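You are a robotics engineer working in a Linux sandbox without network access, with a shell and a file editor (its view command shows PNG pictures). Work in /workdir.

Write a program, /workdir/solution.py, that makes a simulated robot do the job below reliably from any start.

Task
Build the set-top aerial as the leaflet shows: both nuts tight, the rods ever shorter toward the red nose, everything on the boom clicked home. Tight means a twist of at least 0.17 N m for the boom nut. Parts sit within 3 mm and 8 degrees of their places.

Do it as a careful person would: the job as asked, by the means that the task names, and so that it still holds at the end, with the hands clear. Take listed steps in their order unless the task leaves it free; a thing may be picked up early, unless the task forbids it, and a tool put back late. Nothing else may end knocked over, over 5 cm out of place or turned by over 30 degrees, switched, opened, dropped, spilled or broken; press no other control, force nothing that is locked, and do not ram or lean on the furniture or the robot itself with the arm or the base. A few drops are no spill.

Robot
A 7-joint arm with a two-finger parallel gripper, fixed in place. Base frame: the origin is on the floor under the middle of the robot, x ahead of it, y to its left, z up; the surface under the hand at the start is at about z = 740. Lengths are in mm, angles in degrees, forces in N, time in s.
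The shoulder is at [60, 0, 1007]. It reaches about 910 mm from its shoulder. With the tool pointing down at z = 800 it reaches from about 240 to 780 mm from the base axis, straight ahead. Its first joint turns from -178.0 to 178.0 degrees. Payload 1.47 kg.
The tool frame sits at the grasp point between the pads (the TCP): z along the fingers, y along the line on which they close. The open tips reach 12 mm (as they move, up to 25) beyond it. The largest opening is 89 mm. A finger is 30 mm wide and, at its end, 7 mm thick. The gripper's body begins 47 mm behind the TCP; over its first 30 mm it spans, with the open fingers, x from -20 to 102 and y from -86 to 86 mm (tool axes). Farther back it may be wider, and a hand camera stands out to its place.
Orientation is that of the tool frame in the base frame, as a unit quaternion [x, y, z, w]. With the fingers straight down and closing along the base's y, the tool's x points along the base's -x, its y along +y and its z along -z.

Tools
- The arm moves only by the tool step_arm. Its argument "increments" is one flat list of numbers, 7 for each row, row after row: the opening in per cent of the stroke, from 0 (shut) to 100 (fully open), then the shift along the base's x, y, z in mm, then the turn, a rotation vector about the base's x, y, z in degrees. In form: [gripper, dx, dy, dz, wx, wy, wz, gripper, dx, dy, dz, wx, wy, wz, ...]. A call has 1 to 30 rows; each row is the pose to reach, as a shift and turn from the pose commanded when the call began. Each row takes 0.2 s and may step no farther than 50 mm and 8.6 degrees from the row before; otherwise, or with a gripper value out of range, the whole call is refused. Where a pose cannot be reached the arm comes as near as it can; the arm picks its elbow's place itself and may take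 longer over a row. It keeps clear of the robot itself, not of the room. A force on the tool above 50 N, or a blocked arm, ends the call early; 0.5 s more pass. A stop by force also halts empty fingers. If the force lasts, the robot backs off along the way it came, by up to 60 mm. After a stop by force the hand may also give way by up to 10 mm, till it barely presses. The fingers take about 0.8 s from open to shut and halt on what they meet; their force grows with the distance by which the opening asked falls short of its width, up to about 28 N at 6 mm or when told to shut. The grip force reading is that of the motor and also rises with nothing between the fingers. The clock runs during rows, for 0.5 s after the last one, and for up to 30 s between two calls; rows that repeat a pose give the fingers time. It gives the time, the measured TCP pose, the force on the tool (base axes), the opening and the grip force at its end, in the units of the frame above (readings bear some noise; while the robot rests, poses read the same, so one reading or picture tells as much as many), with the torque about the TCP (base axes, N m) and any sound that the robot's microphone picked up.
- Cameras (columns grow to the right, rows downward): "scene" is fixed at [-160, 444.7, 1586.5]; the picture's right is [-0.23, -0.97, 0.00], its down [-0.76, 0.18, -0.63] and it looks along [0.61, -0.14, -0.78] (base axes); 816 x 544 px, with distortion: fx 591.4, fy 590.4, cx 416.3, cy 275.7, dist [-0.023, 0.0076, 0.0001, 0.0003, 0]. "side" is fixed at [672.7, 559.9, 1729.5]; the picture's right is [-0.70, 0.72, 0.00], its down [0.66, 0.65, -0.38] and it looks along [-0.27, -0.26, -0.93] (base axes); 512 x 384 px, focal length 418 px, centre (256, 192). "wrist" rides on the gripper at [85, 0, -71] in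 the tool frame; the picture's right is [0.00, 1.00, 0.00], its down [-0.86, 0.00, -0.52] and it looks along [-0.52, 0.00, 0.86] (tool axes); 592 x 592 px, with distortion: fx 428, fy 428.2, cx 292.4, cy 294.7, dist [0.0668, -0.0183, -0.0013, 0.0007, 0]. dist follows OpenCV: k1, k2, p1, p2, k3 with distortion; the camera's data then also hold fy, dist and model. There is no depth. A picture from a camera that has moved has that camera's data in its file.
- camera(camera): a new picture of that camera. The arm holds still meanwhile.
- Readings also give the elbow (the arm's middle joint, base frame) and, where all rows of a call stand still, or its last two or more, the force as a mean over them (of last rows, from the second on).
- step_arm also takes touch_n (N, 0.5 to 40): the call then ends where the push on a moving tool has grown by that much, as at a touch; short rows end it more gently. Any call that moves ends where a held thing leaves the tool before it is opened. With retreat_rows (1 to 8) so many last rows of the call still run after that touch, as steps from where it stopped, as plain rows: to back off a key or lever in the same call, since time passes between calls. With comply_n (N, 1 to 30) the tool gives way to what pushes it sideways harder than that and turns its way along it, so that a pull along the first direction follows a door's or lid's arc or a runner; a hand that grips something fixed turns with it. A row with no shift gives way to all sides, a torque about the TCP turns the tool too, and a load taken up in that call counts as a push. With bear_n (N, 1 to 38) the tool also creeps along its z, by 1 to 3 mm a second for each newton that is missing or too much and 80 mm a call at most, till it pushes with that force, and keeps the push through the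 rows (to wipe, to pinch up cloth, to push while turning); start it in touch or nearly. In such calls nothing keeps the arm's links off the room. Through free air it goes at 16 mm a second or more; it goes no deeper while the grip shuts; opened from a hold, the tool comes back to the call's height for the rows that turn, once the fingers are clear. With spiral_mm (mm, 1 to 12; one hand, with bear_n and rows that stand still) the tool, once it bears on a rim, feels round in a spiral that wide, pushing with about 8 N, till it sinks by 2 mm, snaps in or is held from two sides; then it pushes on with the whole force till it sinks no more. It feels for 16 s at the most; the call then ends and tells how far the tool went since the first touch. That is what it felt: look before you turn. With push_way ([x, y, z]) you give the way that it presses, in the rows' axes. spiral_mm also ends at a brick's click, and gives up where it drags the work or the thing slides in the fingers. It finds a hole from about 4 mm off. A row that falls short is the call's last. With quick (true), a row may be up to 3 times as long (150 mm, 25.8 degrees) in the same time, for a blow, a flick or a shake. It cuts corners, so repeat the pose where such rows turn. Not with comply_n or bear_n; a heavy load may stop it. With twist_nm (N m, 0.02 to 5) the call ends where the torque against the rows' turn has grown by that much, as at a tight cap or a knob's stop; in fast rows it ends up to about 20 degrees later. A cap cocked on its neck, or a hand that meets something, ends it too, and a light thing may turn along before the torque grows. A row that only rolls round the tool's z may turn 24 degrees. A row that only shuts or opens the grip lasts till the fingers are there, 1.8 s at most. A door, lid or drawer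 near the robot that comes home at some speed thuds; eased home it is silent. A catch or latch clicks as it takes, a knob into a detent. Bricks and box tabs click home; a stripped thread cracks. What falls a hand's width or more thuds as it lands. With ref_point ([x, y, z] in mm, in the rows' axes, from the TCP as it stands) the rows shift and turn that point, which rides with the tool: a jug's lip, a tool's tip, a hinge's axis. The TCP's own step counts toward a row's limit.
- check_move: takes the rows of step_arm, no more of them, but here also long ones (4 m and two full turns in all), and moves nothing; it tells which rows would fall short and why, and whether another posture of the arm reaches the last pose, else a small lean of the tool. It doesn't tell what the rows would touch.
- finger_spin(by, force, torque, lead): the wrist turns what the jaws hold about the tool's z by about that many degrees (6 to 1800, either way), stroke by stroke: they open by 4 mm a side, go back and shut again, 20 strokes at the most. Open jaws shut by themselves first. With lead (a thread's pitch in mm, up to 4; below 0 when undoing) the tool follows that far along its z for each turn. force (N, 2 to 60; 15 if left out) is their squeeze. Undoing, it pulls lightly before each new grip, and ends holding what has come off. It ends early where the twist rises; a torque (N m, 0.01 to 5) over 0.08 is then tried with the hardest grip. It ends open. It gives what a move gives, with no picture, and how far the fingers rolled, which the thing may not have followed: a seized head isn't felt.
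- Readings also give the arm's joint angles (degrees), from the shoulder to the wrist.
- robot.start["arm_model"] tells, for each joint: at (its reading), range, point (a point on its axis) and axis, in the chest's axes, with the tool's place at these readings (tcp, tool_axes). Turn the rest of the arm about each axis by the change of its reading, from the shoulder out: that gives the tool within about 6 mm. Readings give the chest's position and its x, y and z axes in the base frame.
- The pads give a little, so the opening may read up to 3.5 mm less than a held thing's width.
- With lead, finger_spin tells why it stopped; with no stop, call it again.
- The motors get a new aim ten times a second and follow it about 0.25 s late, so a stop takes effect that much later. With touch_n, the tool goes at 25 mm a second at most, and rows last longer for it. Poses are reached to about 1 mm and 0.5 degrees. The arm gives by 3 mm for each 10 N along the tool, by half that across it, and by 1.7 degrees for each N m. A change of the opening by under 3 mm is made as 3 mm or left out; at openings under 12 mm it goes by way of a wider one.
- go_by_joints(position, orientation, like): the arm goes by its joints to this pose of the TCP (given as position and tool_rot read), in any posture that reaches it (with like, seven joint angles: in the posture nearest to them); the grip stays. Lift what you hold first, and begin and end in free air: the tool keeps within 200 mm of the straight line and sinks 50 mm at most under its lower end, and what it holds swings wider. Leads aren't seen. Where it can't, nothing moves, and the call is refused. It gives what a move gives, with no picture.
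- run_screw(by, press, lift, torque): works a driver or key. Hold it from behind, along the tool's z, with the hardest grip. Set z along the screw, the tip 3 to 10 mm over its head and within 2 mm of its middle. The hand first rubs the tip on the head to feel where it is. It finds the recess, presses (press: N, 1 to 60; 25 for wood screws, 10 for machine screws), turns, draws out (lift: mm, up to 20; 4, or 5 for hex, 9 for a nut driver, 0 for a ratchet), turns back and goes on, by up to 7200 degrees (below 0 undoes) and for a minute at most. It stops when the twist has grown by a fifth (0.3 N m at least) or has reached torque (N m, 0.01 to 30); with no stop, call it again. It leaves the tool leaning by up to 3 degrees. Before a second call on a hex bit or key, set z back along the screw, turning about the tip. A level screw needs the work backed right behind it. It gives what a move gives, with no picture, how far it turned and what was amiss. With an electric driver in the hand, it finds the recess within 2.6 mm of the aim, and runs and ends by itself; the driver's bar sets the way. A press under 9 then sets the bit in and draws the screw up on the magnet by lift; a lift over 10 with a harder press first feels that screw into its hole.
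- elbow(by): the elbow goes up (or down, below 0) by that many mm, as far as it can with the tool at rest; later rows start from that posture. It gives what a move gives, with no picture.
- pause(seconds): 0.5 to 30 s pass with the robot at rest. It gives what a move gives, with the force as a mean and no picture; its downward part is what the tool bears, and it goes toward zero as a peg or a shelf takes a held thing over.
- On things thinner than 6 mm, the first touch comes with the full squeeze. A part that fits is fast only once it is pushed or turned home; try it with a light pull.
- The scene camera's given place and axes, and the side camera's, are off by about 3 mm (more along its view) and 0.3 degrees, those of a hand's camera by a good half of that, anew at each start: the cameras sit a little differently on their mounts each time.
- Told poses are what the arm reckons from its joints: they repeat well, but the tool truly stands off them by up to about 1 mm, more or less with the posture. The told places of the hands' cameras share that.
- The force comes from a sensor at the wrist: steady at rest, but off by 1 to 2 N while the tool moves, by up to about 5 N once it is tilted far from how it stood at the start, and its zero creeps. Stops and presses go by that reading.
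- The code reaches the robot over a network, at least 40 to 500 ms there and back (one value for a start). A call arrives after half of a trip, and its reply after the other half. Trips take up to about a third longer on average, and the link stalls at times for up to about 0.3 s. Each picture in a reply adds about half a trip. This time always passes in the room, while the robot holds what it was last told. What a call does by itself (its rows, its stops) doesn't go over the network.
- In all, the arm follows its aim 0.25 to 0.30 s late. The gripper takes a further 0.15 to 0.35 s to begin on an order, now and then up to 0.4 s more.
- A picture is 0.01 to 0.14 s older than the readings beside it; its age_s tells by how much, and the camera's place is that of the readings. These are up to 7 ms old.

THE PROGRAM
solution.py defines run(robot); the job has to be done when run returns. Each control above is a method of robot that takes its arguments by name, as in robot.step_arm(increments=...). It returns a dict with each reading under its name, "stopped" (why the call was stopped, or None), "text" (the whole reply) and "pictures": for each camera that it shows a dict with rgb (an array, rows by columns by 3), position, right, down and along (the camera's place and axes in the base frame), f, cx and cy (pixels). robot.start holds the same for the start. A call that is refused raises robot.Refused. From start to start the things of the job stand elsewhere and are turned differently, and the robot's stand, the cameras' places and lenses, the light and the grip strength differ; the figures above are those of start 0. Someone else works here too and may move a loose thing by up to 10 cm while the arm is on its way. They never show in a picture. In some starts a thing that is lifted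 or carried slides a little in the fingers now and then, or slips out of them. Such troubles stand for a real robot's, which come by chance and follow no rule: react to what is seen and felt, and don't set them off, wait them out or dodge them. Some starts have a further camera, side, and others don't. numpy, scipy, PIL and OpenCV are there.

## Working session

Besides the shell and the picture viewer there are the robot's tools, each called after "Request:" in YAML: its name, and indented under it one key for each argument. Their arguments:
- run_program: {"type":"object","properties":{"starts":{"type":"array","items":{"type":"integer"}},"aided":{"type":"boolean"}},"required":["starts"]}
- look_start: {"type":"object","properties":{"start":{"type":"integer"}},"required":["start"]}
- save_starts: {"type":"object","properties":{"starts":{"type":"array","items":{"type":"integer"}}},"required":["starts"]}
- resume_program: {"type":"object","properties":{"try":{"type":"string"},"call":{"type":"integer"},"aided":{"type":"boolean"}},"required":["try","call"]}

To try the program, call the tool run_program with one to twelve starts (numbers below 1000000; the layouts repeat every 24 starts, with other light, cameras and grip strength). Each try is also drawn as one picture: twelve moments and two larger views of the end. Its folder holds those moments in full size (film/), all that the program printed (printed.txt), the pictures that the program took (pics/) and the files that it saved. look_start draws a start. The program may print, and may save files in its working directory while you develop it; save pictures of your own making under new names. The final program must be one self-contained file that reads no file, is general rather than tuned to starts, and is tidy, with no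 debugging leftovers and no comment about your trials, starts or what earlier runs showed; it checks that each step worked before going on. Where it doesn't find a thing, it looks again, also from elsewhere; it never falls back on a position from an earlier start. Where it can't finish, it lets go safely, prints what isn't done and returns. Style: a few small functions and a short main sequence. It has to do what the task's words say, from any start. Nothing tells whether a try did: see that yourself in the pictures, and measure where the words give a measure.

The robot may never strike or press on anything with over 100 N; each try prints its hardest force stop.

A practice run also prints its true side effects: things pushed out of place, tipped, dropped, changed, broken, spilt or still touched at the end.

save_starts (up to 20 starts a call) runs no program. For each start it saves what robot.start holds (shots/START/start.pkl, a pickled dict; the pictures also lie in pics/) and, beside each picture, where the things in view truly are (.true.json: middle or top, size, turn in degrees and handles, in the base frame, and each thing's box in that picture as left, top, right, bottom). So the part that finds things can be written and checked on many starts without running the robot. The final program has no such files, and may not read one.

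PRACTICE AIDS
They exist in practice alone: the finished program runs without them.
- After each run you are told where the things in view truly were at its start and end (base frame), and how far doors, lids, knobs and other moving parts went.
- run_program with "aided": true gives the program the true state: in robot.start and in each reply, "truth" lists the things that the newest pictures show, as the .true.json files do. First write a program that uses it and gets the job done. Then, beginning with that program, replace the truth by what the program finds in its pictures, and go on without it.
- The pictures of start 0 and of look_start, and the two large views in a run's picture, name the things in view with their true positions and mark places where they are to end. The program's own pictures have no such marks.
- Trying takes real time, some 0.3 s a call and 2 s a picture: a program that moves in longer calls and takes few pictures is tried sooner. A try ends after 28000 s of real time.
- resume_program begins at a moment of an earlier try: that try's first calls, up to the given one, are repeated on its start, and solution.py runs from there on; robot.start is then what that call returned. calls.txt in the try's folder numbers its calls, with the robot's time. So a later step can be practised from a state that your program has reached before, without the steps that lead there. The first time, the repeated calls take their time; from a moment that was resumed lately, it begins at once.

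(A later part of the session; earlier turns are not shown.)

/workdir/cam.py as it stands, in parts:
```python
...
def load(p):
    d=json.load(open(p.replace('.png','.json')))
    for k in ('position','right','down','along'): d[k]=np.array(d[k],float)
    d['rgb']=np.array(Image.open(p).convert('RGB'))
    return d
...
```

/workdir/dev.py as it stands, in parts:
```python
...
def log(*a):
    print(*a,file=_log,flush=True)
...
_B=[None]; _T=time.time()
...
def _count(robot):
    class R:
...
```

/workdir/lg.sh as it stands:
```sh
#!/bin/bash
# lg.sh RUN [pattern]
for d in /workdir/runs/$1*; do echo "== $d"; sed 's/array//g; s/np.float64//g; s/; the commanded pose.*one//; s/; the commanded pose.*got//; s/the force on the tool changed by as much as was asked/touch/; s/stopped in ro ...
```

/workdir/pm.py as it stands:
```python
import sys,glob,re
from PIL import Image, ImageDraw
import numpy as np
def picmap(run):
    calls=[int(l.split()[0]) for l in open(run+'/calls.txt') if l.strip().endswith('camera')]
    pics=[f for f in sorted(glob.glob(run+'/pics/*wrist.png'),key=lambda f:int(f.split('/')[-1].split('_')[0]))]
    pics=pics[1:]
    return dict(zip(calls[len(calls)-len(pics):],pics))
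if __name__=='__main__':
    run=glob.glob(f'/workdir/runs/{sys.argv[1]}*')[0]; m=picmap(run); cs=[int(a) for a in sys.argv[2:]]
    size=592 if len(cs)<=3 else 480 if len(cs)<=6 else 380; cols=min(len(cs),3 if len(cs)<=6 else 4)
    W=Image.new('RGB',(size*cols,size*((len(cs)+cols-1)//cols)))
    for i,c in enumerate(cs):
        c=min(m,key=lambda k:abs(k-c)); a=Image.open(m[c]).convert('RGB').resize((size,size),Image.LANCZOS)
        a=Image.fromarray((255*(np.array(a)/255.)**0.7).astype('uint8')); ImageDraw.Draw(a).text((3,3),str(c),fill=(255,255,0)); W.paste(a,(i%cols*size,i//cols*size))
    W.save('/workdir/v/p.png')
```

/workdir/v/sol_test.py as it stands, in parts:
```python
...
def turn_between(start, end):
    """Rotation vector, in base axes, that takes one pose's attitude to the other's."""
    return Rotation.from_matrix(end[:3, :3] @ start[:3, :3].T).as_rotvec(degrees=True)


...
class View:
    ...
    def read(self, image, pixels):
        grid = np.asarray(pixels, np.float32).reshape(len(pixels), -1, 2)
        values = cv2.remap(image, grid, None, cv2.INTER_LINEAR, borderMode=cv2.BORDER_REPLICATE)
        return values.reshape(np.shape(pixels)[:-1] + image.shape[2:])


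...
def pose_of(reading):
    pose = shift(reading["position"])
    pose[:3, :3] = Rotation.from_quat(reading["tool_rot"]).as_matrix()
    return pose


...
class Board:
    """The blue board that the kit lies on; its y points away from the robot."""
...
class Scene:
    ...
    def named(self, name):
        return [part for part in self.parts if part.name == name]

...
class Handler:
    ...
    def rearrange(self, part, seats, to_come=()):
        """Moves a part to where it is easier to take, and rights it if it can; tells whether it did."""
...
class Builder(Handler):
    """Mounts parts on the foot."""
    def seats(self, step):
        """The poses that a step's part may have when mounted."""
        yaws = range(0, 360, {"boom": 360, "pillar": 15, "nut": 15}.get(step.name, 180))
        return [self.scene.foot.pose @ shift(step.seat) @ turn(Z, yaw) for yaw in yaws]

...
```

Request:
run_program:
  starts: [87,91,75,78,79,81,83,85,86,88]
  aided: true

```text
start 87: the program ran to its end; ended at 1487 s after 554 calls; force stops 0; side effects: none; picture: runs/020_start87/film.png
truly, at the start (base frame, mm): aerial boom middle [261.0, 329.0, 763.0], turned -45.0 degrees; boom pillar middle [251.0, 552.0, 768.0], turned 84.0 degrees; boom pillar middle [96.0, 580.0, 768.0], turned -129.0 degrees; boom nut middle [545.0, 377.0, 754.0], turned -100.0 degrees; boom nut middle [468.0, 286.0, 754.0], turned -129.0 degrees; aerial rod middle [541.0, 244.0, 760.0], turned -45.0 degrees; aerial rod middle [200.0, 585.0, 760.0], turned -45.0 degrees; aerial rod middle [595.0, 190.0, 760.0], turned -45.0 degrees; aerial rod middle [139.0, 738.0, 749.0], turned -51.0 degrees; aerial rod middle [514.0, 271.0, 760.0], turned -45.0 degrees; aerial rod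 middle [155.0, 701.0, 757.0], turned -47.0 degrees; aerial rod middle [128.0, 559.0, 757.0], turned 128.0 degrees; aerial rod middle [568.0, 217.0, 760.0], turned -45.0 degrees; twin-rod reflector middle [399.0, 534.0, 779.0], turned 45.0 degrees; terminal box middle [286.0, 393.0, 764.0], turned -45.0 degrees; terminal box lid middle [318.0, 327.0, 755.0], turned 52.0 degrees
truly, at the end (base frame, mm): aerial boom middle [365.0, 433.0, 809.0], turned -45.0 degrees; boom pillar middle [442.0, 357.0, 782.0], turned -97.0 degrees; boom pillar middle [285.0, 513.0, 782.0], turned 174.0 degrees; boom nut middle [286.0, 514.0, 822.0], turned -58.0 degrees; boom nut middle [442.0, 356.0, 822.0], turned -28.0 degrees; aerial rod middle [306.0, 492.0, 817.0], turned -46.0 degrees; aerial rod middle [329.0, 469.0, 818.0], turned -46.0 degrees; aerial rod middle [351.0, 447.0, 818.0], turned 135.0 degrees; aerial rod middle [139.0, 738.0, 749.0], turned -51.0 degrees; aerial rod middle [7.0, 558.0, 760.0], turned 134.0 degrees; aerial rod middle [155.0, 701.0, 757.0], turned -47.0 degrees; aerial rod middle [129.0, 559.0, 757.0], turned 128.0 degrees; aerial rod middle [568.0, 217.0, 760.0], turned -45.0 degrees; twin-rod reflector middle [240.0, 558.0, 837.0], turned -45.0 degrees; terminal box middle [262.0, 536.0, 822.0], turned 135.0 degrees; terminal box lid middle [262.0, 536.0, 839.0], turned 135.0 degrees
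Stopped, since the rod 200 could not be mounted. Not mounted: rod 200, rod 180, rod 160, rod 140, rod 120.

start 91: the program ran to its end; ended at 1604 s after 688 calls; force stops 0; side effects: none; picture: runs/020_start91/film.png
truly, at the start (base frame, mm): aerial boom middle [402.0, 329.0, 763.0], turned -45.0 degrees; boom pillar middle [378.0, 405.0, 768.0], turned 135.0 degrees; boom pillar middle [226.0, 528.0, 768.0], turned -74.0 degrees; boom nut middle [697.0, 373.0, 754.0], turned 17.0 degrees; boom nut middle [620.0, 312.0, 754.0], turned -170.0 degrees; aerial rod middle [682.0, 244.0, 760.0], turned -45.0 degrees; aerial rod middle [342.0, 585.0, 760.0], turned -45.0 degrees; aerial rod middle [741.0, 171.0, 757.0], turned -49.0 degrees; aerial rod middle [288.0, 639.0, 760.0], turned -45.0 degrees; aerial rod middle [655.0, 271.0, 760.0], turned -45.0 degrees; aerial rod middle [205.0, 615.0, 757.0], turned -50.0 degrees; aerial rod middle [315.0, 612.0, 760.0], turned -45.0 degrees; aerial rod middle [709.0, 217.0, 760.0], turned -45.0 degrees; twin-rod reflector middle [541.0, 534.0, 779.0], turned 45.0 degrees; terminal box middle [428.0, 392.0, 764.0], turned -45.0 degrees; terminal box lid middle [462.0, 326.0, 755.0], turned 61.0 degrees
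truly, at the end (base frame, mm): aerial boom middle [506.0, 434.0, 809.0], turned -45.0 degrees; boom pillar middle [426.0, 514.0, 782.0], turned 162.0 degrees; boom pillar middle [583.0, 356.0, 782.0], turned -123.0 degrees; boom nut middle [583.0, 356.0, 822.0], turned 55.0 degrees; boom nut middle [427.0, 514.0, 822.0], turned -131.0 degrees; aerial rod middle [447.0, 493.0, 818.0], turned -45.0 degrees; aerial rod middle [470.0, 470.0, 818.0], turned -45.0 degrees; aerial rod middle [492.0, 447.0, 818.0], turned -45.0 degrees; aerial rod middle [515.0, 425.0, 818.0], turned 135.0 degrees; aerial rod middle [538.0, 402.0, 818.0], turned -45.0 degrees; aerial rod middle [560.0, 379.0, 818.0], turned 135.0 degrees; aerial rod middle [605.0, 334.0, 818.0], turned 135.0 degrees; aerial rod middle [628.0, 311.0, 818.0], turned 135.0 degrees; twin-rod reflector middle [381.0, 559.0, 837.0], turned -45.0 degrees; terminal box middle [404.0, 537.0, 822.0], turned 135.0 degrees; terminal box lid middle [404.0, 537.0, 839.0], turned 135.0 degrees
The aerial is built.

start 75: the program ran to its end; ended at 1665 s after 709 calls; force stops 0; side effects: ae rod5 is still touched; picture: runs/020_start75/film.png
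truly, at the start (base frame, mm): aerial boom middle [367.0, 294.0, 763.0], turned -45.0 degrees; boom pillar middle [319.0, 504.0, 768.0], turned -118.0 degrees; boom pillar middle [331.0, 446.0, 768.0], turned -59.0 degrees; boom nut middle [423.0, 185.0, 754.0], turned -59.0 degrees; boom nut middle [516.0, 234.0, 754.0], turned -45.0 degrees; aerial rod middle [647.0, 209.0, 760.0], turned -45.0 degrees; aerial rod middle [306.0, 550.0, 760.0], turned -45.0 degrees; aerial rod middle [726.0, 123.0, 754.0], turned -32.0 degrees; aerial rod middle [252.0, 603.0, 760.0], turned -45.0 degrees; aerial rod middle [620.0, 236.0, 760.0], turned -45.0 degrees; aerial rod middle [160.0, 589.0, 757.0], turned 147.0 degrees; aerial rod middle [279.0, 576.0, 760.0], turned -45.0 degrees; aerial rod middle [674.0, 182.0, 760.0], turned -45.0 degrees; twin-rod reflector middle [514.0, 499.0, 779.0], turned 50.0 degrees; terminal box middle [377.0, 543.0, 760.0], turned 114.0 degrees; terminal box lid middle [612.0, 292.0, 755.0], turned -38.0 degrees
truly, at the end (base frame, mm): aerial boom middle [472.0, 398.0, 809.0], turned -45.0 degrees; boom pillar middle [392.0, 478.0, 782.0], turned -134.0 degrees; boom pillar middle [548.0, 321.0, 782.0], turned -102.0 degrees; boom nut middle [548.0, 320.0, 822.0], turned 74.0 degrees; boom nut middle [392.0, 478.0, 822.0], turned -2.0 degrees; aerial rod middle [414.0, 458.0, 818.0], turned -45.0 degrees; aerial rod middle [436.0, 435.0, 818.0], turned -45.0 degrees; aerial rod middle [459.0, 412.0, 818.0], turned -45.0 degrees; aerial rod middle [481.0, 389.0, 818.0], turned 135.0 degrees; aerial rod middle [503.0, 366.0, 818.0], turned -45.0 degrees; aerial rod middle [145.0, 549.0, 992.0], turned 165.0 degrees; aerial rod middle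 [279.0, 577.0, 760.0], turned -45.0 degrees; aerial rod middle [674.0, 182.0, 760.0], turned -45.0 degrees; twin-rod reflector middle [348.0, 524.0, 837.0], turned 134.0 degrees; terminal box middle [370.0, 502.0, 822.0], turned 135.0 degrees; terminal box lid middle [370.0, 502.0, 839.0], turned 134.0 degrees
Stopped, since step_arm was refused. Not mounted: rod 160, rod 140, rod 120.

start 78: the program ran to its end; ended at 1396 s after 547 calls; force stops 0; side effects: none; picture: runs/020_start78/film.png
truly, at the start (base frame, mm): aerial boom middle [296.0, 294.0, 763.0], turned -45.0 degrees; boom pillar middle [136.0, 441.0, 768.0], turned -108.0 degrees; boom pillar middle [253.0, 423.0, 768.0], turned -117.0 degrees; boom nut middle [494.0, 223.0, 754.0], turned 115.0 degrees; boom nut middle [477.0, 168.0, 754.0], turned -70.0 degrees; aerial rod middle [576.0, 209.0, 760.0], turned -45.0 degrees; aerial rod middle [235.0, 550.0, 760.0], turned -45.0 degrees; aerial rod middle [630.0, 155.0, 760.0], turned -45.0 degrees; aerial rod middle [181.0, 603.0, 760.0], turned -45.0 degrees; aerial rod middle [298.0, 234.0, 757.0], turned -135.0 degrees; aerial rod middle [155.0, 630.0, 760.0], turned -45.0 degrees; aerial rod middle [208.0, 576.0, 760.0], turned -45.0 degrees; aerial rod middle [603.0, 182.0, 760.0], turned -45.0 degrees; twin-rod reflector middle [435.0, 499.0, 779.0], turned 45.0 degrees; terminal box middle [322.0, 357.0, 764.0], turned -45.0 degrees; terminal box lid middle [373.0, 306.0, 755.0], turned -54.0 degrees
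truly, at the end (base frame, mm): aerial boom middle [401.0, 398.0, 809.0], turned -45.0 degrees; boom pillar middle [321.0, 479.0, 782.0], turned -22.0 degrees; boom pillar middle [478.0, 322.0, 782.0], turned 168.0 degrees; boom nut middle [478.0, 321.0, 822.0], turned 176.0 degrees; boom nut middle [321.0, 478.0, 822.0], turned -10.0 degrees; aerial rod middle [342.0, 457.0, 818.0], turned -45.0 degrees; aerial rod middle [365.0, 434.0, 818.0], turned 135.0 degrees; aerial rod middle [387.0, 412.0, 818.0], turned 135.0 degrees; aerial rod middle [410.0, 389.0, 818.0], turned 135.0 degrees; aerial rod middle [433.0, 367.0, 818.0], turned 135.0 degrees; aerial rod middle [455.0, 344.0, 817.0], turned 136.0 degrees; aerial rod middle [500.0, 299.0, 818.0], turned 135.0 degrees; aerial rod middle [523.0, 276.0, 818.0], turned 135.0 degrees; twin-rod reflector middle [276.0, 524.0, 837.0], turned -45.0 degrees; terminal box middle [298.0, 501.0, 822.0], turned 135.0 degrees; terminal box lid middle [298.0, 501.0, 839.0], turned -45.0 degrees
The aerial is built.

start 79: the program ran to its end; ended at 1218 s after 541 calls; force stops 0; side effects: none; picture: runs/020_start79/film.png
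truly, at the start (base frame, mm): aerial boom middle [296.0, 364.0, 763.0], turned -45.0 degrees; boom pillar middle [247.0, 549.0, 768.0], turned -106.0 degrees; boom pillar middle [312.0, 621.0, 768.0], turned 165.0 degrees; boom nut middle [560.0, 410.0, 754.0], turned 98.0 degrees; boom nut middle [448.0, 276.0, 754.0], turned 145.0 degrees; aerial rod middle [576.0, 280.0, 760.0], turned -45.0 degrees; aerial rod middle [175.0, 561.0, 757.0], turned 131.0 degrees; aerial rod middle [630.0, 226.0, 760.0], turned -45.0 degrees; aerial rod middle [181.0, 674.0, 760.0], turned -45.0 degrees; aerial rod middle [549.0, 306.0, 760.0], turned -45.0 degrees; aerial rod middle [155.0, 701.0, 760.0], turned -45.0 degrees; aerial rod middle [208.0, 647.0, 760.0], turned -45.0 degrees; aerial rod middle [603.0, 253.0, 760.0], turned -45.0 degrees; twin-rod reflector middle [452.0, 547.0, 779.0], turned 50.0 degrees; terminal box middle [213.0, 382.0, 758.0], turned 167.0 degrees; terminal box lid middle [418.0, 342.0, 755.0], turned -10.0 degrees
truly, at the end (base frame, mm): aerial boom middle [401.0, 469.0, 809.0], turned -45.0 degrees; boom pillar middle [479.0, 392.0, 782.0], turned -174.0 degrees; boom pillar middle [322.0, 549.0, 782.0], turned 78.0 degrees; boom nut middle [321.0, 549.0, 822.0], turned -174.0 degrees; boom nut middle [478.0, 392.0, 822.0], turned -144.0 degrees; aerial rod middle [343.0, 528.0, 817.0], turned -45.0 degrees; aerial rod middle [365.0, 505.0, 818.0], turned -45.0 degrees; aerial rod middle [388.0, 483.0, 818.0], turned -45.0 degrees; aerial rod middle [411.0, 460.0, 818.0], turned 135.0 degrees; aerial rod middle [433.0, 438.0, 818.0], turned -45.0 degrees; aerial rod middle [456.0, 415.0, 818.0], turned -45.0 degrees; aerial rod middle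 [501.0, 370.0, 818.0], turned -45.0 degrees; aerial rod middle [524.0, 347.0, 818.0], turned -45.0 degrees; twin-rod reflector middle [276.0, 594.0, 837.0], turned 135.0 degrees; terminal box middle [299.0, 572.0, 822.0], turned 135.0 degrees; terminal box lid middle [299.0, 572.0, 839.0], turned -45.0 degrees
The aerial is built.

start 81: the program ran to its end; ended at 1479 s after 704 calls; force stops 0; side effects: none; picture: runs/020_start81/film.png
truly, at the start (base frame, mm): aerial boom middle [261.0, 400.0, 763.0], turned -45.0 degrees; boom pillar middle [121.0, 490.0, 768.0], turned 22.0 degrees; boom pillar middle [310.0, 276.0, 760.0], turned 162.0 degrees; boom nut middle [575.0, 455.0, 754.0], turned -13.0 degrees; boom nut middle [496.0, 386.0, 754.0], turned 103.0 degrees; aerial rod middle [541.0, 315.0, 760.0], turned -45.0 degrees; aerial rod middle [200.0, 656.0, 760.0], turned -45.0 degrees; aerial rod middle [595.0, 261.0, 760.0], turned -45.0 degrees; aerial rod middle [146.0, 709.0, 760.0], turned -45.0 degrees; aerial rod middle [514.0, 342.0, 760.0], turned -45.0 degrees; aerial rod middle [119.0, 736.0, 760.0], turned -45.0 degrees; aerial rod middle [173.0, 682.0, 760.0], turned -45.0 degrees; aerial rod middle [568.0, 288.0, 760.0], turned -45.0 degrees; twin-rod reflector middle [399.0, 605.0, 779.0], turned 45.0 degrees; terminal box middle [188.0, 569.0, 760.0], turned -64.0 degrees; terminal box lid middle [327.0, 423.0, 755.0], turned -45.0 degrees
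truly, at the end (base frame, mm): aerial boom middle [365.0, 506.0, 809.0], turned -45.0 degrees; boom pillar middle [441.0, 427.0, 782.0], turned -150.0 degrees; boom pillar middle [286.0, 585.0, 782.0], turned 143.0 degrees; boom nut middle [442.0, 427.0, 822.0], turned 51.0 degrees; boom nut middle [285.0, 585.0, 822.0], turned 174.0 degrees; aerial rod middle [306.0, 565.0, 818.0], turned -45.0 degrees; aerial rod middle [329.0, 542.0, 818.0], turned -45.0 degrees; aerial rod middle [351.0, 519.0, 818.0], turned -45.0 degrees; aerial rod middle [374.0, 496.0, 818.0], turned -45.0 degrees; aerial rod middle [396.0, 473.0, 818.0], turned -45.0 degrees; aerial rod middle [419.0, 451.0, 818.0], turned -45.0 degrees; aerial rod middle [464.0, 405.0, 818.0], turned 135.0 degrees; aerial rod middle [486.0, 382.0, 818.0], turned -45.0 degrees; twin-rod reflector middle [240.0, 631.0, 837.0], turned -45.0 degrees; terminal box middle [263.0, 609.0, 822.0], turned 135.0 degrees; terminal box lid middle [263.0, 609.0, 839.0], turned -45.0 degrees
The aerial is built.

start 83: the program ran to its end; ended at 1321 s after 547 calls; force stops 0; side effects: none; picture: runs/020_start83/film.png
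truly, at the start (base frame, mm): aerial boom middle [332.0, 258.0, 763.0], turned -45.0 degrees; boom pillar middle [271.0, 378.0, 768.0], turned -154.0 degrees; boom pillar middle [276.0, 257.0, 768.0], turned -143.0 degrees; boom nut middle [477.0, 176.0, 754.0], turned -67.0 degrees; boom nut middle [628.0, 315.0, 754.0], turned 62.0 degrees; aerial rod middle [612.0, 173.0, 760.0], turned -45.0 degrees; aerial rod middle [271.0, 514.0, 760.0], turned -45.0 degrees; aerial rod middle [665.0, 120.0, 760.0], turned -45.0 degrees; aerial rod middle [217.0, 568.0, 760.0], turned -45.0 degrees; aerial rod middle [585.0, 200.0, 760.0], turned -45.0 degrees; aerial rod middle [132.0, 538.0, 757.0], turned -49.0 degrees; aerial rod middle [244.0, 541.0, 760.0], turned -45.0 degrees; aerial rod middle [638.0, 147.0, 760.0], turned -45.0 degrees; twin-rod reflector middle [470.0, 463.0, 779.0], turned 45.0 degrees; terminal box middle [325.0, 501.0, 760.0], turned -165.0 degrees; terminal box lid middle [361.0, 296.0, 755.0], turned 168.0 degrees
truly, at the end (base frame, mm): aerial boom middle [436.0, 364.0, 809.0], turned -45.0 degrees; boom pillar middle [513.0, 287.0, 782.0], turned 118.0 degrees; boom pillar middle [356.0, 444.0, 782.0], turned 148.0 degrees; boom nut middle [513.0, 287.0, 822.0], turned -2.0 degrees; boom nut middle [356.0, 444.0, 822.0], turned 106.0 degrees; aerial rod middle [377.0, 422.0, 818.0], turned -45.0 degrees; aerial rod middle [400.0, 400.0, 818.0], turned -45.0 degrees; aerial rod middle [422.0, 377.0, 818.0], turned 135.0 degrees; aerial rod middle [445.0, 355.0, 818.0], turned 135.0 degrees; aerial rod middle [468.0, 332.0, 818.0], turned -45.0 degrees; aerial rod middle [490.0, 309.0, 818.0], turned 135.0 degrees; aerial rod middle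 [536.0, 264.0, 818.0], turned -45.0 degrees; aerial rod middle [558.0, 242.0, 818.0], turned -45.0 degrees; twin-rod reflector middle [310.0, 489.0, 837.0], turned -45.0 degrees; terminal box middle [333.0, 466.0, 822.0], turned 135.0 degrees; terminal box lid middle [333.0, 466.0, 839.0], turned 136.0 degrees
The aerial is built.

start 85: the program ran to its end; ended at 991 s after 368 calls; force stops 0; side effects: none; picture: runs/020_start85/film.png
truly, at the start (base frame, mm): aerial boom middle [296.0, 364.0, 763.0], turned -45.0 degrees; boom pillar middle [307.0, 419.0, 768.0], turned 168.0 degrees; boom pillar middle [211.0, 369.0, 760.0], turned -14.0 degrees; boom nut middle [375.0, 347.0, 754.0], turned 38.0 degrees; boom nut middle [552.0, 459.0, 754.0], turned 76.0 degrees; aerial rod middle [576.0, 280.0, 760.0], turned -45.0 degrees; aerial rod middle [235.0, 620.0, 760.0], turned -45.0 degrees; aerial rod middle [630.0, 226.0, 760.0], turned -45.0 degrees; aerial rod middle [181.0, 674.0, 760.0], turned -45.0 degrees; aerial rod middle [549.0, 306.0, 760.0], turned -45.0 degrees; aerial rod middle [155.0, 701.0, 760.0], turned -45.0 degrees; aerial rod middle [208.0, 647.0, 760.0], turned -45.0 degrees; aerial rod middle [603.0, 253.0, 760.0], turned -45.0 degrees; twin-rod reflector middle [434.0, 597.0, 779.0], turned 39.0 degrees; terminal box middle [296.0, 305.0, 760.0], turned -147.0 degrees; terminal box lid middle [362.0, 388.0, 755.0], turned -45.0 degrees
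truly, at the end (base frame, mm): aerial boom middle [401.0, 470.0, 809.0], turned -45.0 degrees; boom pillar middle [321.0, 549.0, 782.0], turned 150.0 degrees; boom pillar middle [478.0, 392.0, 782.0], turned -68.0 degrees; boom nut middle [478.0, 392.0, 822.0], turned 108.0 degrees; boom nut middle [321.0, 549.0, 822.0], turned 127.0 degrees; aerial rod middle [506.0, 349.0, 823.0], turned -45.0 degrees; aerial rod middle [297.0, 386.0, 760.0], turned 15.0 degrees; aerial rod middle [630.0, 226.0, 760.0], turned -45.0 degrees; aerial rod middle [182.0, 674.0, 760.0], turned -45.0 degrees; aerial rod middle [585.0, 385.0, 760.0], turned -76.0 degrees; aerial rod middle [155.0, 701.0, 760.0], turned -45.0 degrees; aerial rod middle [209.0, 647.0, 760.0], turned -45.0 degrees; aerial rod middle [603.0, 253.0, 760.0], turned -45.0 degrees; twin-rod reflector middle [276.0, 595.0, 837.0], turned -45.0 degrees; terminal box middle [299.0, 572.0, 822.0], turned 135.0 degrees; terminal box lid middle [299.0, 572.0, 839.0], turned -46.0 degrees
Stopped, since the rod 260 is nowhere to be seen. Not mounted: rod 260, rod 240, rod 220, rod 200, rod 180, rod 160, rod 140, rod 120.

start 86: the program ran to its end; ended at 1261 s after 526 calls; force stops 0; side effects: none; picture: runs/020_start86/film.png
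truly, at the start (base frame, mm): aerial boom middle [296.0, 364.0, 763.0], turned -45.0 degrees; boom pillar middle [304.0, 605.0, 768.0], turned -63.0 degrees; boom pillar middle [276.0, 474.0, 768.0], turned -45.0 degrees; boom nut middle [396.0, 332.0, 754.0], turned 48.0 degrees; boom nut middle [537.0, 438.0, 754.0], turned 30.0 degrees; aerial rod middle [576.0, 280.0, 760.0], turned -45.0 degrees; aerial rod middle [235.0, 620.0, 760.0], turned -45.0 degrees; aerial rod middle [659.0, 216.0, 757.0], turned -46.0 degrees; aerial rod middle [181.0, 674.0, 760.0], turned -45.0 degrees; aerial rod middle [560.0, 344.0, 757.0], turned -61.0 degrees; aerial rod middle [155.0, 701.0, 760.0], turned -45.0 degrees; aerial rod middle [208.0, 647.0, 760.0], turned -45.0 degrees; aerial rod middle [603.0, 253.0, 760.0], turned -45.0 degrees; twin-rod reflector middle [435.0, 569.0, 779.0], turned 45.0 degrees; terminal box middle [313.0, 405.0, 760.0], turned -64.0 degrees; terminal box lid middle [362.0, 388.0, 755.0], turned -45.0 degrees
truly, at the end (base frame, mm): aerial boom middle [401.0, 468.0, 809.0], turned -45.0 degrees; boom pillar middle [322.0, 549.0, 782.0], turned -101.0 degrees; boom pillar middle [479.0, 392.0, 782.0], turned -95.0 degrees; boom nut middle [478.0, 392.0, 822.0], turned 128.0 degrees; boom nut middle [321.0, 549.0, 822.0], turned 117.0 degrees; aerial rod middle [343.0, 527.0, 817.0], turned -46.0 degrees; aerial rod middle [365.0, 504.0, 818.0], turned -45.0 degrees; aerial rod middle [388.0, 482.0, 818.0], turned 135.0 degrees; aerial rod middle [410.0, 459.0, 818.0], turned 135.0 degrees; aerial rod middle [433.0, 437.0, 818.0], turned -45.0 degrees; aerial rod middle [456.0, 414.0, 818.0], turned -45.0 degrees; aerial rod middle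 [501.0, 369.0, 818.0], turned -45.0 degrees; aerial rod middle [524.0, 346.0, 818.0], turned -45.0 degrees; twin-rod reflector middle [276.0, 594.0, 837.0], turned -44.0 degrees; terminal box middle [299.0, 571.0, 822.0], turned 135.0 degrees; terminal box lid middle [299.0, 571.0, 839.0], turned -45.0 degrees
The aerial is built.

start 88: the program ran to its end; ended at 1226 s after 540 calls; force stops 0; side effects: none; picture: runs/020_start88/film.png
truly, at the start (base frame, mm): aerial boom middle [402.0, 258.0, 763.0], turned -45.0 degrees; boom pillar middle [243.0, 472.0, 768.0], turned -161.0 degrees; boom pillar middle [387.0, 506.0, 768.0], turned -50.0 degrees; boom nut middle [509.0, 241.0, 754.0], turned -45.0 degrees; boom nut middle [586.0, 210.0, 754.0], turned 150.0 degrees; aerial rod middle [682.0, 174.0, 760.0], turned -45.0 degrees; aerial rod middle [341.0, 514.0, 760.0], turned -45.0 degrees; aerial rod middle [732.0, 43.0, 749.0], turned 142.0 degrees; aerial rod middle [288.0, 568.0, 760.0], turned -45.0 degrees; aerial rod middle [655.0, 200.0, 760.0], turned -45.0 degrees; aerial rod middle [261.0, 595.0, 760.0], turned -45.0 degrees; aerial rod middle [314.0, 541.0, 760.0], turned -45.0 degrees; aerial rod middle [709.0, 147.0, 760.0], turned -45.0 degrees; twin-rod reflector middle [541.0, 463.0, 779.0], turned 45.0 degrees; terminal box middle [428.0, 322.0, 764.0], turned -45.0 degrees; terminal box lid middle [674.0, 328.0, 755.0], turned -67.0 degrees
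truly, at the end (base frame, mm): aerial boom middle [508.0, 364.0, 809.0], turned -45.0 degrees; boom pillar middle [585.0, 287.0, 782.0], turned 100.0 degrees; boom pillar middle [427.0, 443.0, 782.0], turned -118.0 degrees; boom nut middle [427.0, 443.0, 822.0], turned -3.0 degrees; boom nut middle [585.0, 286.0, 822.0], turned 55.0 degrees; aerial rod middle [449.0, 423.0, 818.0], turned 135.0 degrees; aerial rod middle [472.0, 400.0, 818.0], turned -45.0 degrees; aerial rod middle [494.0, 377.0, 817.0], turned -44.0 degrees; aerial rod middle [517.0, 355.0, 818.0], turned -45.0 degrees; aerial rod middle [540.0, 332.0, 818.0], turned -45.0 degrees; aerial rod middle [563.0, 310.0, 818.0], turned 135.0 degrees; aerial rod middle [608.0, 264.0, 818.0], turned -45.0 degrees; aerial rod middle [631.0, 242.0, 818.0], turned -45.0 degrees; twin-rod reflector middle [383.0, 489.0, 837.0], turned -45.0 degrees; terminal box middle [405.0, 466.0, 822.0], turned 135.0 degrees; terminal box lid middle [405.0, 466.0, 839.0], turned 135.0 degrees
The aerial is built.
```

```bash
cd /workdir; P="SETBACK|rearr|no way| slid|pop|thud|Trace|trail|strayed|real"; ./lg.sh 020_start87 "$P" 170 | uniq | cut -c1-150 | head -40; ./lg.sh 020_start75 . 170 | tail -22; ./lg.sh 020_start85 . 170 | tail -32
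```

```text
== /workdir/runs/020_start87
[146|54] SETBACK pillar the hand was stopped on its way row 2: the held thing left the tool
[206|87] rearrange pillar u-198 v57 z10 tilt90 > 90 lean 0 0 ((40.0), (53.0)) [-18. 0. 20.] [-190. -57. 759.]
[303|129] rearrange pillar u-168 v-57 z10 tilt90 > 0 lean 30 60 ((20.2), (33.2)) [-22. 0. 33.] [-170. -57. 749.]
[336|142] SETBACK pillar it slipped out of the fingers row 13: the held thing left the tool
[400|176] rearrange rod 180 u223 v17 z18 tilt0 > 0 lean 0 0 ((17.6), (24.6)) [-0. -0. 34.] [-338. -141. 749.]
[925|321] rearrange rod 240 u-224 v15 z18 tilt0 > 0 lean 30 30 ((17.6), (30.6)) [0. -13. 39.] [-2. -105. 749.]
[1103|438] no way rod 200 u-368 v79 z1 tilt90
[1128|447] no way rod 200 u-368 v79 z1 tilt90
[1156|455] no way rod 200 u-367 v79 z1 tilt90
[1184|463] no way rod 200 u-368 v79 z1 tilt90
[1210|471] no way rod 200 u-367 v79 z1 tilt90
[1238|479] no way rod 200 u-368 v79 z1 tilt90
[1266|489] no way rod 200 u-367 v79 z1 tilt90
[1293|497] no way rod 200 u-368 v79 z1 tilt90
[1320|505] no way rod 200 u-368 v79 z1 tilt90
[1346|513] no way rod 200 u-367 v79 z1 tilt90
[1373|521] no way rod 200 u-368 v79 z1 tilt90
[1399|529] no way rod 200 u-367 v79 z1 tilt90
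[1426|537] no way rod 200 u-368 v79 z1 tilt90
[1453|545] no way rod 200 u-368 v79 z1 tilt90
[1480|553] no way rod 200 u-368 v79 z1 tilt90
real 1003.9918632507324
[1576|652] rearrange rod 180 u224 v16 z18 tilt0 > 0 lean 30 30 ((17.6), (30.6)) [0. -11. 37.] [202. -105. 750.]
[1582|656] sight rod 180 0.8 [-1.58 0.26 0. ] [-0. 0. 0.02]
[1588|659] gripped rod 180 18.0 17.6 [-0.2 -0.2 0.2]
[1601|666] set down rod 180 [0.2 0.2 -0.3] row 4: touch
[1609|672] sight rod 180 0.85 [-0.63 0.6 0. ] [-0. 0. -0.45]
[1614|675] gripped rod 180 18.0 18 [-0.2 0.1 -0.3]
[1620|681] hold rod 180 firm (0.66, ([-0.19, -0.35, -0.2 ]), ([0. , -0.1, 0. ])) (0.75, ([-0.12, -0.37, -0.69]), ([0. , 0. , 0.1]))
[1620|681] sight boom 0.59 [0.98 -0.83 -0.01] [-0. -0. 0.05]
[1622|683] hold rod 180 firm (0.7, ([-0.01, -0. , -0.15]), ([0., -0., 0.])) (0.75, ([0.07, -0.03, -0.49]), ([0. , 0.2, 0.1]))
[1622|683] sight boom 0.63 [-0.64 0.61 0. ] [-0. -0. -0.04]
[1624|684] miss [0.38 0.3 0. 0.23 -0.09 -0.05]
[1626|685] lowered 1.6 [-0.62 0.8 ] [0.2 -0.3 1. ]
 <689 step_arm> snap [502.8, 366.3, 851.1] [-0.6, -1.3, 13.7] [-0.19, 0.02, 0.03] 18.0 
[1631|689] pressed ['snap'] [-0.8 -1.5 13.7] [502.8 366.3 851.1]
[1632|690] home rod 180 [-0.69 1.29 -0.26]
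[1635|693] sight rod 180 0.83 [0.47 -0.2 0.48] [0.02 -0.28 -0.02]
[1635|693] done rod 180 ['snap']
[1635|693] rearrange rod 160 u-357 v-59 z9 tilt90 > 8 lean 30 52 (6.8, 19.8) [-19. -34. 29.] [-304. -105. 751.]
[1647|699] sight rod 160 0.58 [1.59 0.69 0. ] [0. -0. 0.03]
[1653|702] gripped rod 160 6.7 6.8 [-1.2 0.7 -0.4]
[1664|707] SETBACK rod 160 the hand was stopped on its way None
real 1054.6823198795319
[722|231] sight box 0.78 [-0.22 -0.05 0. ] [0. 0. -0.79]
[724|232] miss [0.08 -0.55 0. 0.14 0.29 0.2 ]
[727|234] lowered 3.6 [-0.45 -0.37] [-0.6 0.1 -0.7]
[728|235] lowered 1.6 [-0.17 -0.24] [-0.6 -0.3 0.1]
 <238 step_arm> snap [298.4, 571.9, 864.5] [-1.8, -3.1, 10.2] [-0.11, 0.01, 0.01] 24.1 
[732|238] pressed ['snap'] [-1.4 -2.8 10.4] [298.4 571.9 864.5]
[733|239] home lid [-0.38 -0.59 -0.75]
[737|242] sight lid 0.95 [-0.69 -0.69 -0.79] [-0.05 0.31 -0.24]
[737|242] done lid ['snap']
[737|242] rearrange rod 240 u-224 v17 z18 tilt0 > 0 lean 30 30 ((17.6), (24.6)) [0. -8. 32.] [-14. -105. 748.]
[744|245] sight rod 240 0.81 [0.61 -0.41 0. ] [0. 0. 0.03]
[749|248] gripped rod 240 18.0 17.6 [0.7 -0. 0.2]
[764|255] set down rod 240 [0.2 -0.5 0. ] row 4: touch
[774|261] sight reflector 0.71 [0.18 -0.83 0. ] [0. -0. 0.04]
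[781|264] gripped reflector 6.4 6.8 [0.5 0.4 -0.4]
[789|270] hold reflector firm (0.85, ([0.81, 0.04, -0. ]), ([0., 0., 0.])) (0.9, ([1.3 , 0.03, -0.79]), ([0. , 0.8, 0.1]))
[789|270] sight boom 0.58 [1.78 1.42 0. ] [0. 0. 1.04]
[791|271] miss [-0.35 -0.96 0. -0. 0. -0.09]
[794|273] lowered 1.0 [0.01 -0.22] [-0.2 0.3 0.1]
 <278 step_arm> snap [275.3, 594.1, 864.8] [-1.3, -2.5, 17.2] [-0.31, 0.12, -0.02] 6.4 
[800|278] pressed ['snap'] [-1. -2.2 17.8] [275.3 594.1 864.8]
[801|279] home reflector [0.43 -0.64 0.26]
[804|282] sight reflector 0.75 [0.15 0.34 -0.05] [0.44 -0.34 0.09]
[804|282] done reflector ['snap']
[811|286] sight rod 260 0.79 [-0.49 -0.12 0. ] [-0. 0. 0.11]
[816|289] gripped rod 260 18.0 18 [0.7 -0.2 -0.1]
[822|293] SETBACK rod 260 the hand was stopped on its way row 4: the held thing left the tool
[851|306] detect rod 260 0 False NONE
[902|328] detect rod 260 0 False NONE
[936|345] detect rod 260 0 False NONE
[990|368] detect rod 260 0 False NONE
real 682.2256255149841
```

```bash
cd /workdir; tail -12 runs/020_start75/calls.txt; python3 pm.py 020_start85 298 302 306; ls runs/020_start75/film
```

```text
696 1643.8 s step_arm
697 1644.8 s elbow
698 1646.8 s step_arm
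699 1647.0 s camera
700 1649.4 s step_arm
701 1651.0 s step_arm
702 1652.7 s step_arm
703 1653.6 s step_arm
704 1656.0 s step_arm
705 1658.1 s step_arm
706 1661.3 s step_arm
707 1664.3 s step_arm
00_0s.png
01_43s.png
02_110s.png
03_161s.png
04_231s.png
05_326s.png
06_447s.png
07_759s.png
08_1040s.png
09_1280s.png
10_1498s.png
11_1665s.png
```

View /workdir/v/p.png

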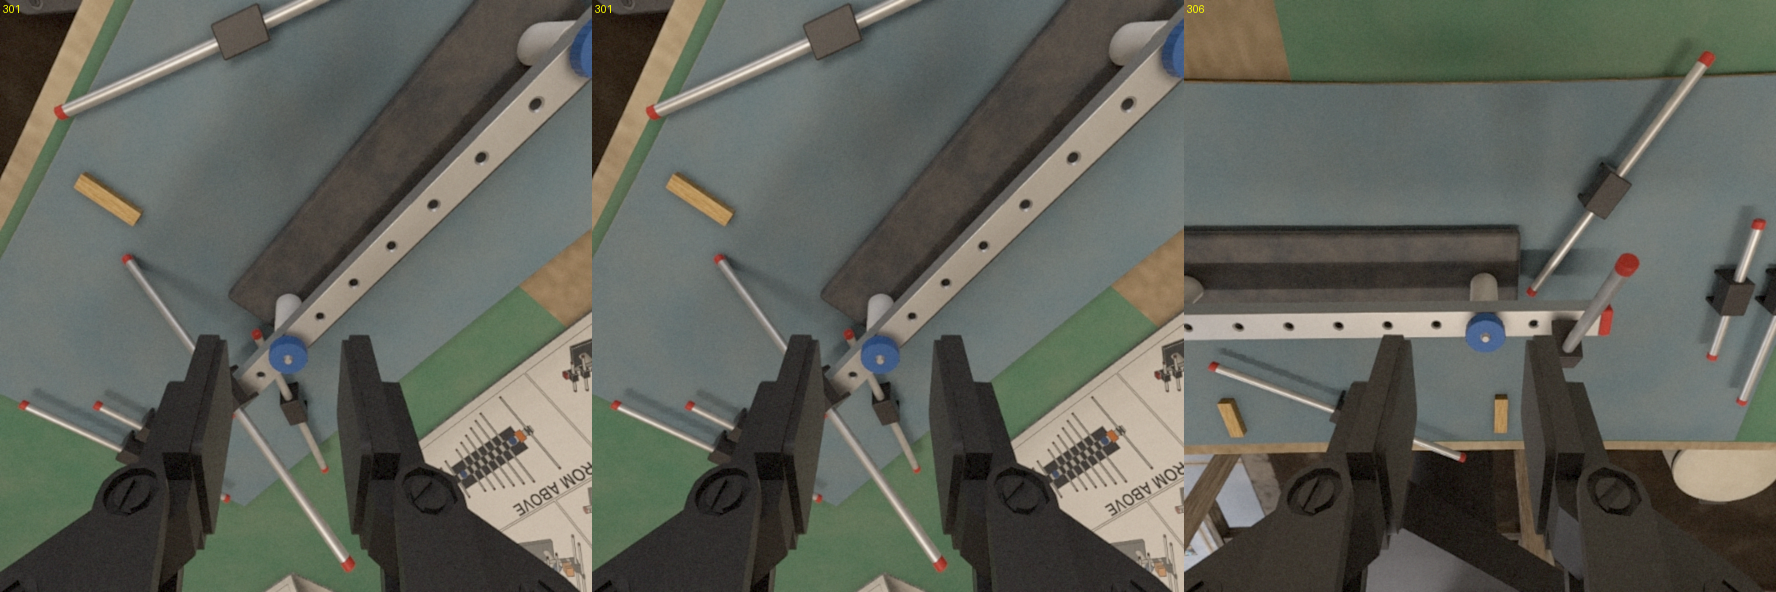

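```bash
cd /workdir; cat exp.py | head -40; cat > exp.py <<'E'
exec(open('/workdir/dev.py').read())
def run(robot):
    r=robot.start
    log(r['text']); log({k:v for k,v in r.items() if k not in('pictures','truth','text','arm_model')})
E
echo "exec(open('/workdir/exp.py').read())" > solution.py; grep -h "commanded pose" runs/0[12]*/log.txt | sed 's/.*; the commanded/the commanded/' | cut -c1-90 | sed 's/\[.*//' | sort | uniq -c | sort -rn | head
```

```text
exec(open('/workdir/dev.py').read())
def resumed(robot,k,run):
    st=pickle.load(open(f'/workdir/shots/{k}/start.pkl','rb')); R=_count(robot); R.start=dict(robot.start,arm_model=st['arm_model'])
    sc=pickle.load(open(glob.glob(f'/workdir/runs/{run}*/scene.pkl')[0],'rb'))
    R0=type('R0',(),{'start':st}); b=Builder(R0); b.arm.robot=R; b.arm.reading=R.start; b.arm.aim=pose_of(R.start); _B[0]=b
    S=b.scene; S.board=Board.__new__(Board); S.board.__dict__=sc['board']; S.fixtures=sc['fixtures']; S.mounting=sc['mounting']; S.tone=sc['tone']
    for p,(n,T,f) in zip(S.parts,sc['parts']): p.pose=T; p.flat=f
    return b
    177 the commanded pose now lies on the row's line, as far along as the tool got
    105 the commanded pose is now the measured one 
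     30 the commanded pose is now the measured one
     10 the commanded pose now lies on the row's line, as far along as the tool got 
```

Request:
resume_program:
  try: "020_start75"
  call: 707
  aided: true

```text
start 75: the program ran to its end; ended at 1664 s after 0 calls; force stops 0; side effects: ae rod5 is still touched; picture: runs/021_start75/film.png
truly, at the start (base frame, mm): aerial boom middle [367.0, 294.0, 763.0], turned -45.0 degrees; boom pillar middle [319.0, 504.0, 768.0], turned -118.0 degrees; boom pillar middle [331.0, 446.0, 768.0], turned -59.0 degrees; boom nut middle [423.0, 185.0, 754.0], turned -59.0 degrees; boom nut middle [516.0, 234.0, 754.0], turned -45.0 degrees; aerial rod middle [647.0, 209.0, 760.0], turned -45.0 degrees; aerial rod middle [306.0, 550.0, 760.0], turned -45.0 degrees; aerial rod middle [726.0, 123.0, 754.0], turned -32.0 degrees; aerial rod middle [252.0, 603.0, 760.0], turned -45.0 degrees; aerial rod middle [620.0, 236.0, 760.0], turned -45.0 degrees; aerial rod middle [160.0, 589.0, 757.0], turned 147.0 degrees; aerial rod middle [279.0, 576.0, 760.0], turned -45.0 degrees; aerial rod middle [674.0, 182.0, 760.0], turned -45.0 degrees; twin-rod reflector middle [514.0, 499.0, 779.0], turned 50.0 degrees; terminal box middle [377.0, 543.0, 760.0], turned 114.0 degrees; terminal box lid middle [612.0, 292.0, 755.0], turned -38.0 degrees
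truly, at the end (base frame, mm): aerial boom middle [472.0, 398.0, 809.0], turned -45.0 degrees; boom pillar middle [392.0, 478.0, 782.0], turned -134.0 degrees; boom pillar middle [548.0, 321.0, 782.0], turned -102.0 degrees; boom nut middle [548.0, 320.0, 822.0], turned 74.0 degrees; boom nut middle [392.0, 478.0, 822.0], turned -2.0 degrees; aerial rod middle [414.0, 458.0, 818.0], turned -45.0 degrees; aerial rod middle [436.0, 435.0, 818.0], turned -45.0 degrees; aerial rod middle [459.0, 412.0, 818.0], turned -45.0 degrees; aerial rod middle [481.0, 389.0, 818.0], turned 135.0 degrees; aerial rod middle [503.0, 366.0, 818.0], turned -45.0 degrees; aerial rod middle [145.0, 549.0, 992.0], turned 165.0 degrees; aerial rod middle [279.0, 577.0, 760.0], turned -45.0 degrees; aerial rod middle [674.0, 182.0, 760.0], turned -45.0 degrees; twin-rod reflector middle [348.0, 524.0, 837.0], turned 134.0 degrees; terminal box middle [370.0, 502.0, 822.0], turned 135.0 degrees; terminal box lid middle [370.0, 502.0, 839.0], turned 134.0 degrees
```

```bash
cd /workdir; cat runs/021_start75/log.txt | cut -c1-700; python3 - <<'E'
import pickle
print(pickle.load(open('/workdir/shots/3/start.pkl','rb'))['arm_model'])
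E
```

```text
clock: 1664.3
position: [133.9, 534.6, 1032.6]
tool_rot: [0.535, 0.715, 0.012, 0.45]
force: [-0.2, 0.9, -0.2]
wrist_torque: [-0.1, -0.03, -0.06]
finger_gap: 6.7
finger_force: 27.9
joint angles: [105.2, 44.9, -10.9, 52.7, -34.7, 117.4, -18.1]
elbow: [6.0, 237.0, 1178.2]
joints allow a turn about the tool's z of: [40.0, -160.0]
chest position: [0.1, 0.0, 1007.3]
chest axes: [[1.0, 0.0, 0.0], [0.0, 1.0, 0.0], [0.0, 0.0, 1.0]]
{'stopped': None, 'clock': 1664.3, 'position': [133.9, 534.6, 1032.6], 'tool_rot': [0.535, 0.715, 0.012, 0.45], 'force': [-0.2, 0.9, -0.2], 'wrist_torque': [-0.1, -0.03, -0.06], 'finger_gap': 6.7, 'finger_force': 27.9, 'joint angles': [105.2, 44.9, -10.9, 52.7, -34.7, 117.4, -18.1], 'elbow': [6.0, 237.0, 1178.2], "joints allow a turn about the tool's z of": [40.0, -160.0], 'chest position': [0.1, 0.0, 1007.3], 'chest axes': [[1.0, 0.0, 0.0], [0.0, 1.0, 0.0], [0.0, 0.0, 1.0]]}
{'at': [41.42, -3.38, 0.13, 103.5, 0.01, 79.82, -138.48], 'range': [[-175.0, 175.0], [-116.0, 118.0], [-175.0, 175.0], [-3.0, 181.0], [-175.0, 175.0], [-95.0, 178.0], [-175.0, 175.0]], 'point': [[60.0, 0.0, 0.0], [60.0, 0.0, 0.0], [47.0, -11.4, 292.5], [86.3, 23.3, 295.6], [348.7, 256.0, 311.7], [348.7, 256.0, 311.7], [405.7, 306.5, 214.8]], 'axis': [[0.0, 0.0, 1.0], [-0.6616, 0.7498, 0.0], [-0.0442, -0.039, 0.9983], [-0.6634, 0.7483, -0.0001], [0.7366, 0.653, -0.1758], [-0.6634, 0.7483, 0.0], [0.0008, 0.0007, -1.0]], 'slides': [False, False, False, False, False, False, False], 'tcp': [405.8, 306.6, 65.0], 'tool_axes': [[-1.0, -0.0006, -0.0008], [-0.0006, 1.0, 0.0007], [0.0008, 0.0007, -1.0]]}
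```

```bash
cd /workdir; cat > exp.py <<'E'
exec(open('/workdir/dev.py').read())
def show(r): log(r['text'])
def run(robot):
    show(robot.check_move(increments=[0,0,0,0,0,0,0]))
    show(robot.step_arm(increments=[0,0,0,0,0,0,0]*5))
    show(robot.elbow(by=60))
    show(robot.step_arm(increments=[0,0,0,0,0,0,0]*5))
E
cat > res.py <<'E'
exec(open('/workdir/dev.py').read())
def resumed(robot,k,run):
    st=pickle.load(open(f'/workdir/shots/{k%24}/start.pkl','rb')); R=_count(robot); R.start=dict(robot.start,arm_model=st['arm_model'])
    sc=pickle.load(open(glob.glob(f'/workdir/runs/{run}*/scene.pkl')[0],'rb'))
    R0=type('R0',(),{'start':st}); b=Builder(R0); b.arm.robot=R; b.arm.reading=R.start; b.arm.aim=pose_of(R.start); _B[0]=b
    S=b.scene; S.board=Board.__new__(Board); S.board.__dict__=sc['board']; S.fixtures=sc['fixtures']; S.mounting=sc['mounting']; S.tone=sc['tone']
    for p,(n,T,f) in zip(S.parts,sc['parts']): p.pose=T; p.flat=f
    return b
E
```

```text
(no output)
```

Request:
resume_program:
  try: "020_start75"
  call: 707
  aided: true

```text
start 75: the program ran to its end; ended at 1669 s after 4 calls; force stops 0; side effects: ae rod5 is still touched; picture: runs/022_start75/film.png
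truly, at the start (base frame, mm): aerial boom middle [367.0, 294.0, 763.0], turned -45.0 degrees; boom pillar middle [319.0, 504.0, 768.0], turned -118.0 degrees; boom pillar middle [331.0, 446.0, 768.0], turned -59.0 degrees; boom nut middle [423.0, 185.0, 754.0], turned -59.0 degrees; boom nut middle [516.0, 234.0, 754.0], turned -45.0 degrees; aerial rod middle [647.0, 209.0, 760.0], turned -45.0 degrees; aerial rod middle [306.0, 550.0, 760.0], turned -45.0 degrees; aerial rod middle [726.0, 123.0, 754.0], turned -32.0 degrees; aerial rod middle [252.0, 603.0, 760.0], turned -45.0 degrees; aerial rod middle [620.0, 236.0, 760.0], turned -45.0 degrees; aerial rod middle [160.0, 589.0, 757.0], turned 147.0 degrees; aerial rod middle [279.0, 576.0, 760.0], turned -45.0 degrees; aerial rod middle [674.0, 182.0, 760.0], turned -45.0 degrees; twin-rod reflector middle [514.0, 499.0, 779.0], turned 50.0 degrees; terminal box middle [377.0, 543.0, 760.0], turned 114.0 degrees; terminal box lid middle [612.0, 292.0, 755.0], turned -38.0 degrees
truly, at the end (base frame, mm): aerial boom middle [472.0, 398.0, 809.0], turned -45.0 degrees; boom pillar middle [392.0, 478.0, 782.0], turned -134.0 degrees; boom pillar middle [548.0, 321.0, 782.0], turned -102.0 degrees; boom nut middle [548.0, 320.0, 822.0], turned 74.0 degrees; boom nut middle [392.0, 478.0, 822.0], turned -2.0 degrees; aerial rod middle [414.0, 458.0, 818.0], turned -45.0 degrees; aerial rod middle [436.0, 435.0, 818.0], turned -45.0 degrees; aerial rod middle [459.0, 412.0, 818.0], turned -45.0 degrees; aerial rod middle [481.0, 389.0, 818.0], turned 135.0 degrees; aerial rod middle [503.0, 366.0, 818.0], turned -45.0 degrees; aerial rod middle [145.0, 549.0, 992.0], turned 165.0 degrees; aerial rod middle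 [279.0, 577.0, 760.0], turned -45.0 degrees; aerial rod middle [674.0, 182.0, 760.0], turned -45.0 degrees; twin-rod reflector middle [348.0, 524.0, 837.0], turned 134.0 degrees; terminal box middle [370.0, 502.0, 822.0], turned 135.0 degrees; terminal box lid middle [370.0, 502.0, 839.0], turned 134.0 degrees
```

```bash
cd /workdir; grep -v "^chest\|^finger\|^wrist_t\|^force" runs/022_start75/log.txt | cut -c1-400
```

```text
every row is in reach
clock: 1666.2
position: [133.9, 534.6, 1032.8]
tool_rot: [0.535, 0.716, 0.011, 0.449]
mean force: [-0.3, 0.93, -0.32]
joint angles: [105.2, 44.8, -10.9, 52.7, -34.7, 117.4, -18.2]
elbow: [5.9, 237.0, 1178.8]
joints allow a turn about the tool's z of: [40.0, -160.0]
clock: 1667.1
position: [133.9, 534.6, 1032.8]
tool_rot: [0.535, 0.716, 0.011, 0.449]
joint angles: [105.2, 44.8, -10.9, 52.7, -34.7, 117.4, -18.2]
elbow: [5.9, 237.0, 1178.8]
out of reach, approached as far as the arm can: row 1
clock: 1668.8
position: [133.9, 534.6, 1032.8]
tool_rot: [0.535, 0.716, 0.011, 0.449]
mean force: [-0.32, 0.9, -0.32]
joint angles: [105.2, 44.8, -10.9, 52.7, -34.7, 117.4, -18.2]
elbow: [5.9, 237.0, 1178.8]
joints allow a turn about the tool's z of: [40.0, -160.0]
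```

```bash
cd /workdir; cat >> res.py <<'E'
def mount(b,upto):
    S=b.scene
    for s in STEPS[:upto]:
        p=next(p for p in S.named(s.name) if not p.mounted); p.pose=b.seats(s)[0]; p.mounted=True; p.flat=True
def guarded(f):
    def run(robot):
        try: f(robot)
        except Exception:
            import traceback; log(traceback.format_exc())
    return run
E
cat > exp.py <<'E'
exec(open('/workdir/res.py').read())
@guarded
def run(robot):
    b=resumed(robot,75,'020_start75'); mount(b,13); VERB[0]=1
    old=Arm.rows
    def rows(s,poses,**o):
        r=old(s,poses,**o); log('   rows',len(poses),poses[-1][:3,3].round(1),(s.pose-poses[-1])[:3,3].round(1),turn_between(poses[-1],s.pose).round(1),s.reading['joint angles'],[k for k in s.reading if 'reach' in k or 'short' in k], [l for l in s.reading['text'].split('\n') if 'row' in l]); return r
    Arm.rows=rows
    b.rearrange(b.scene.named('rod 160')[0],b.seats(STEPS[13]))
E
```

```text
(no output)
```

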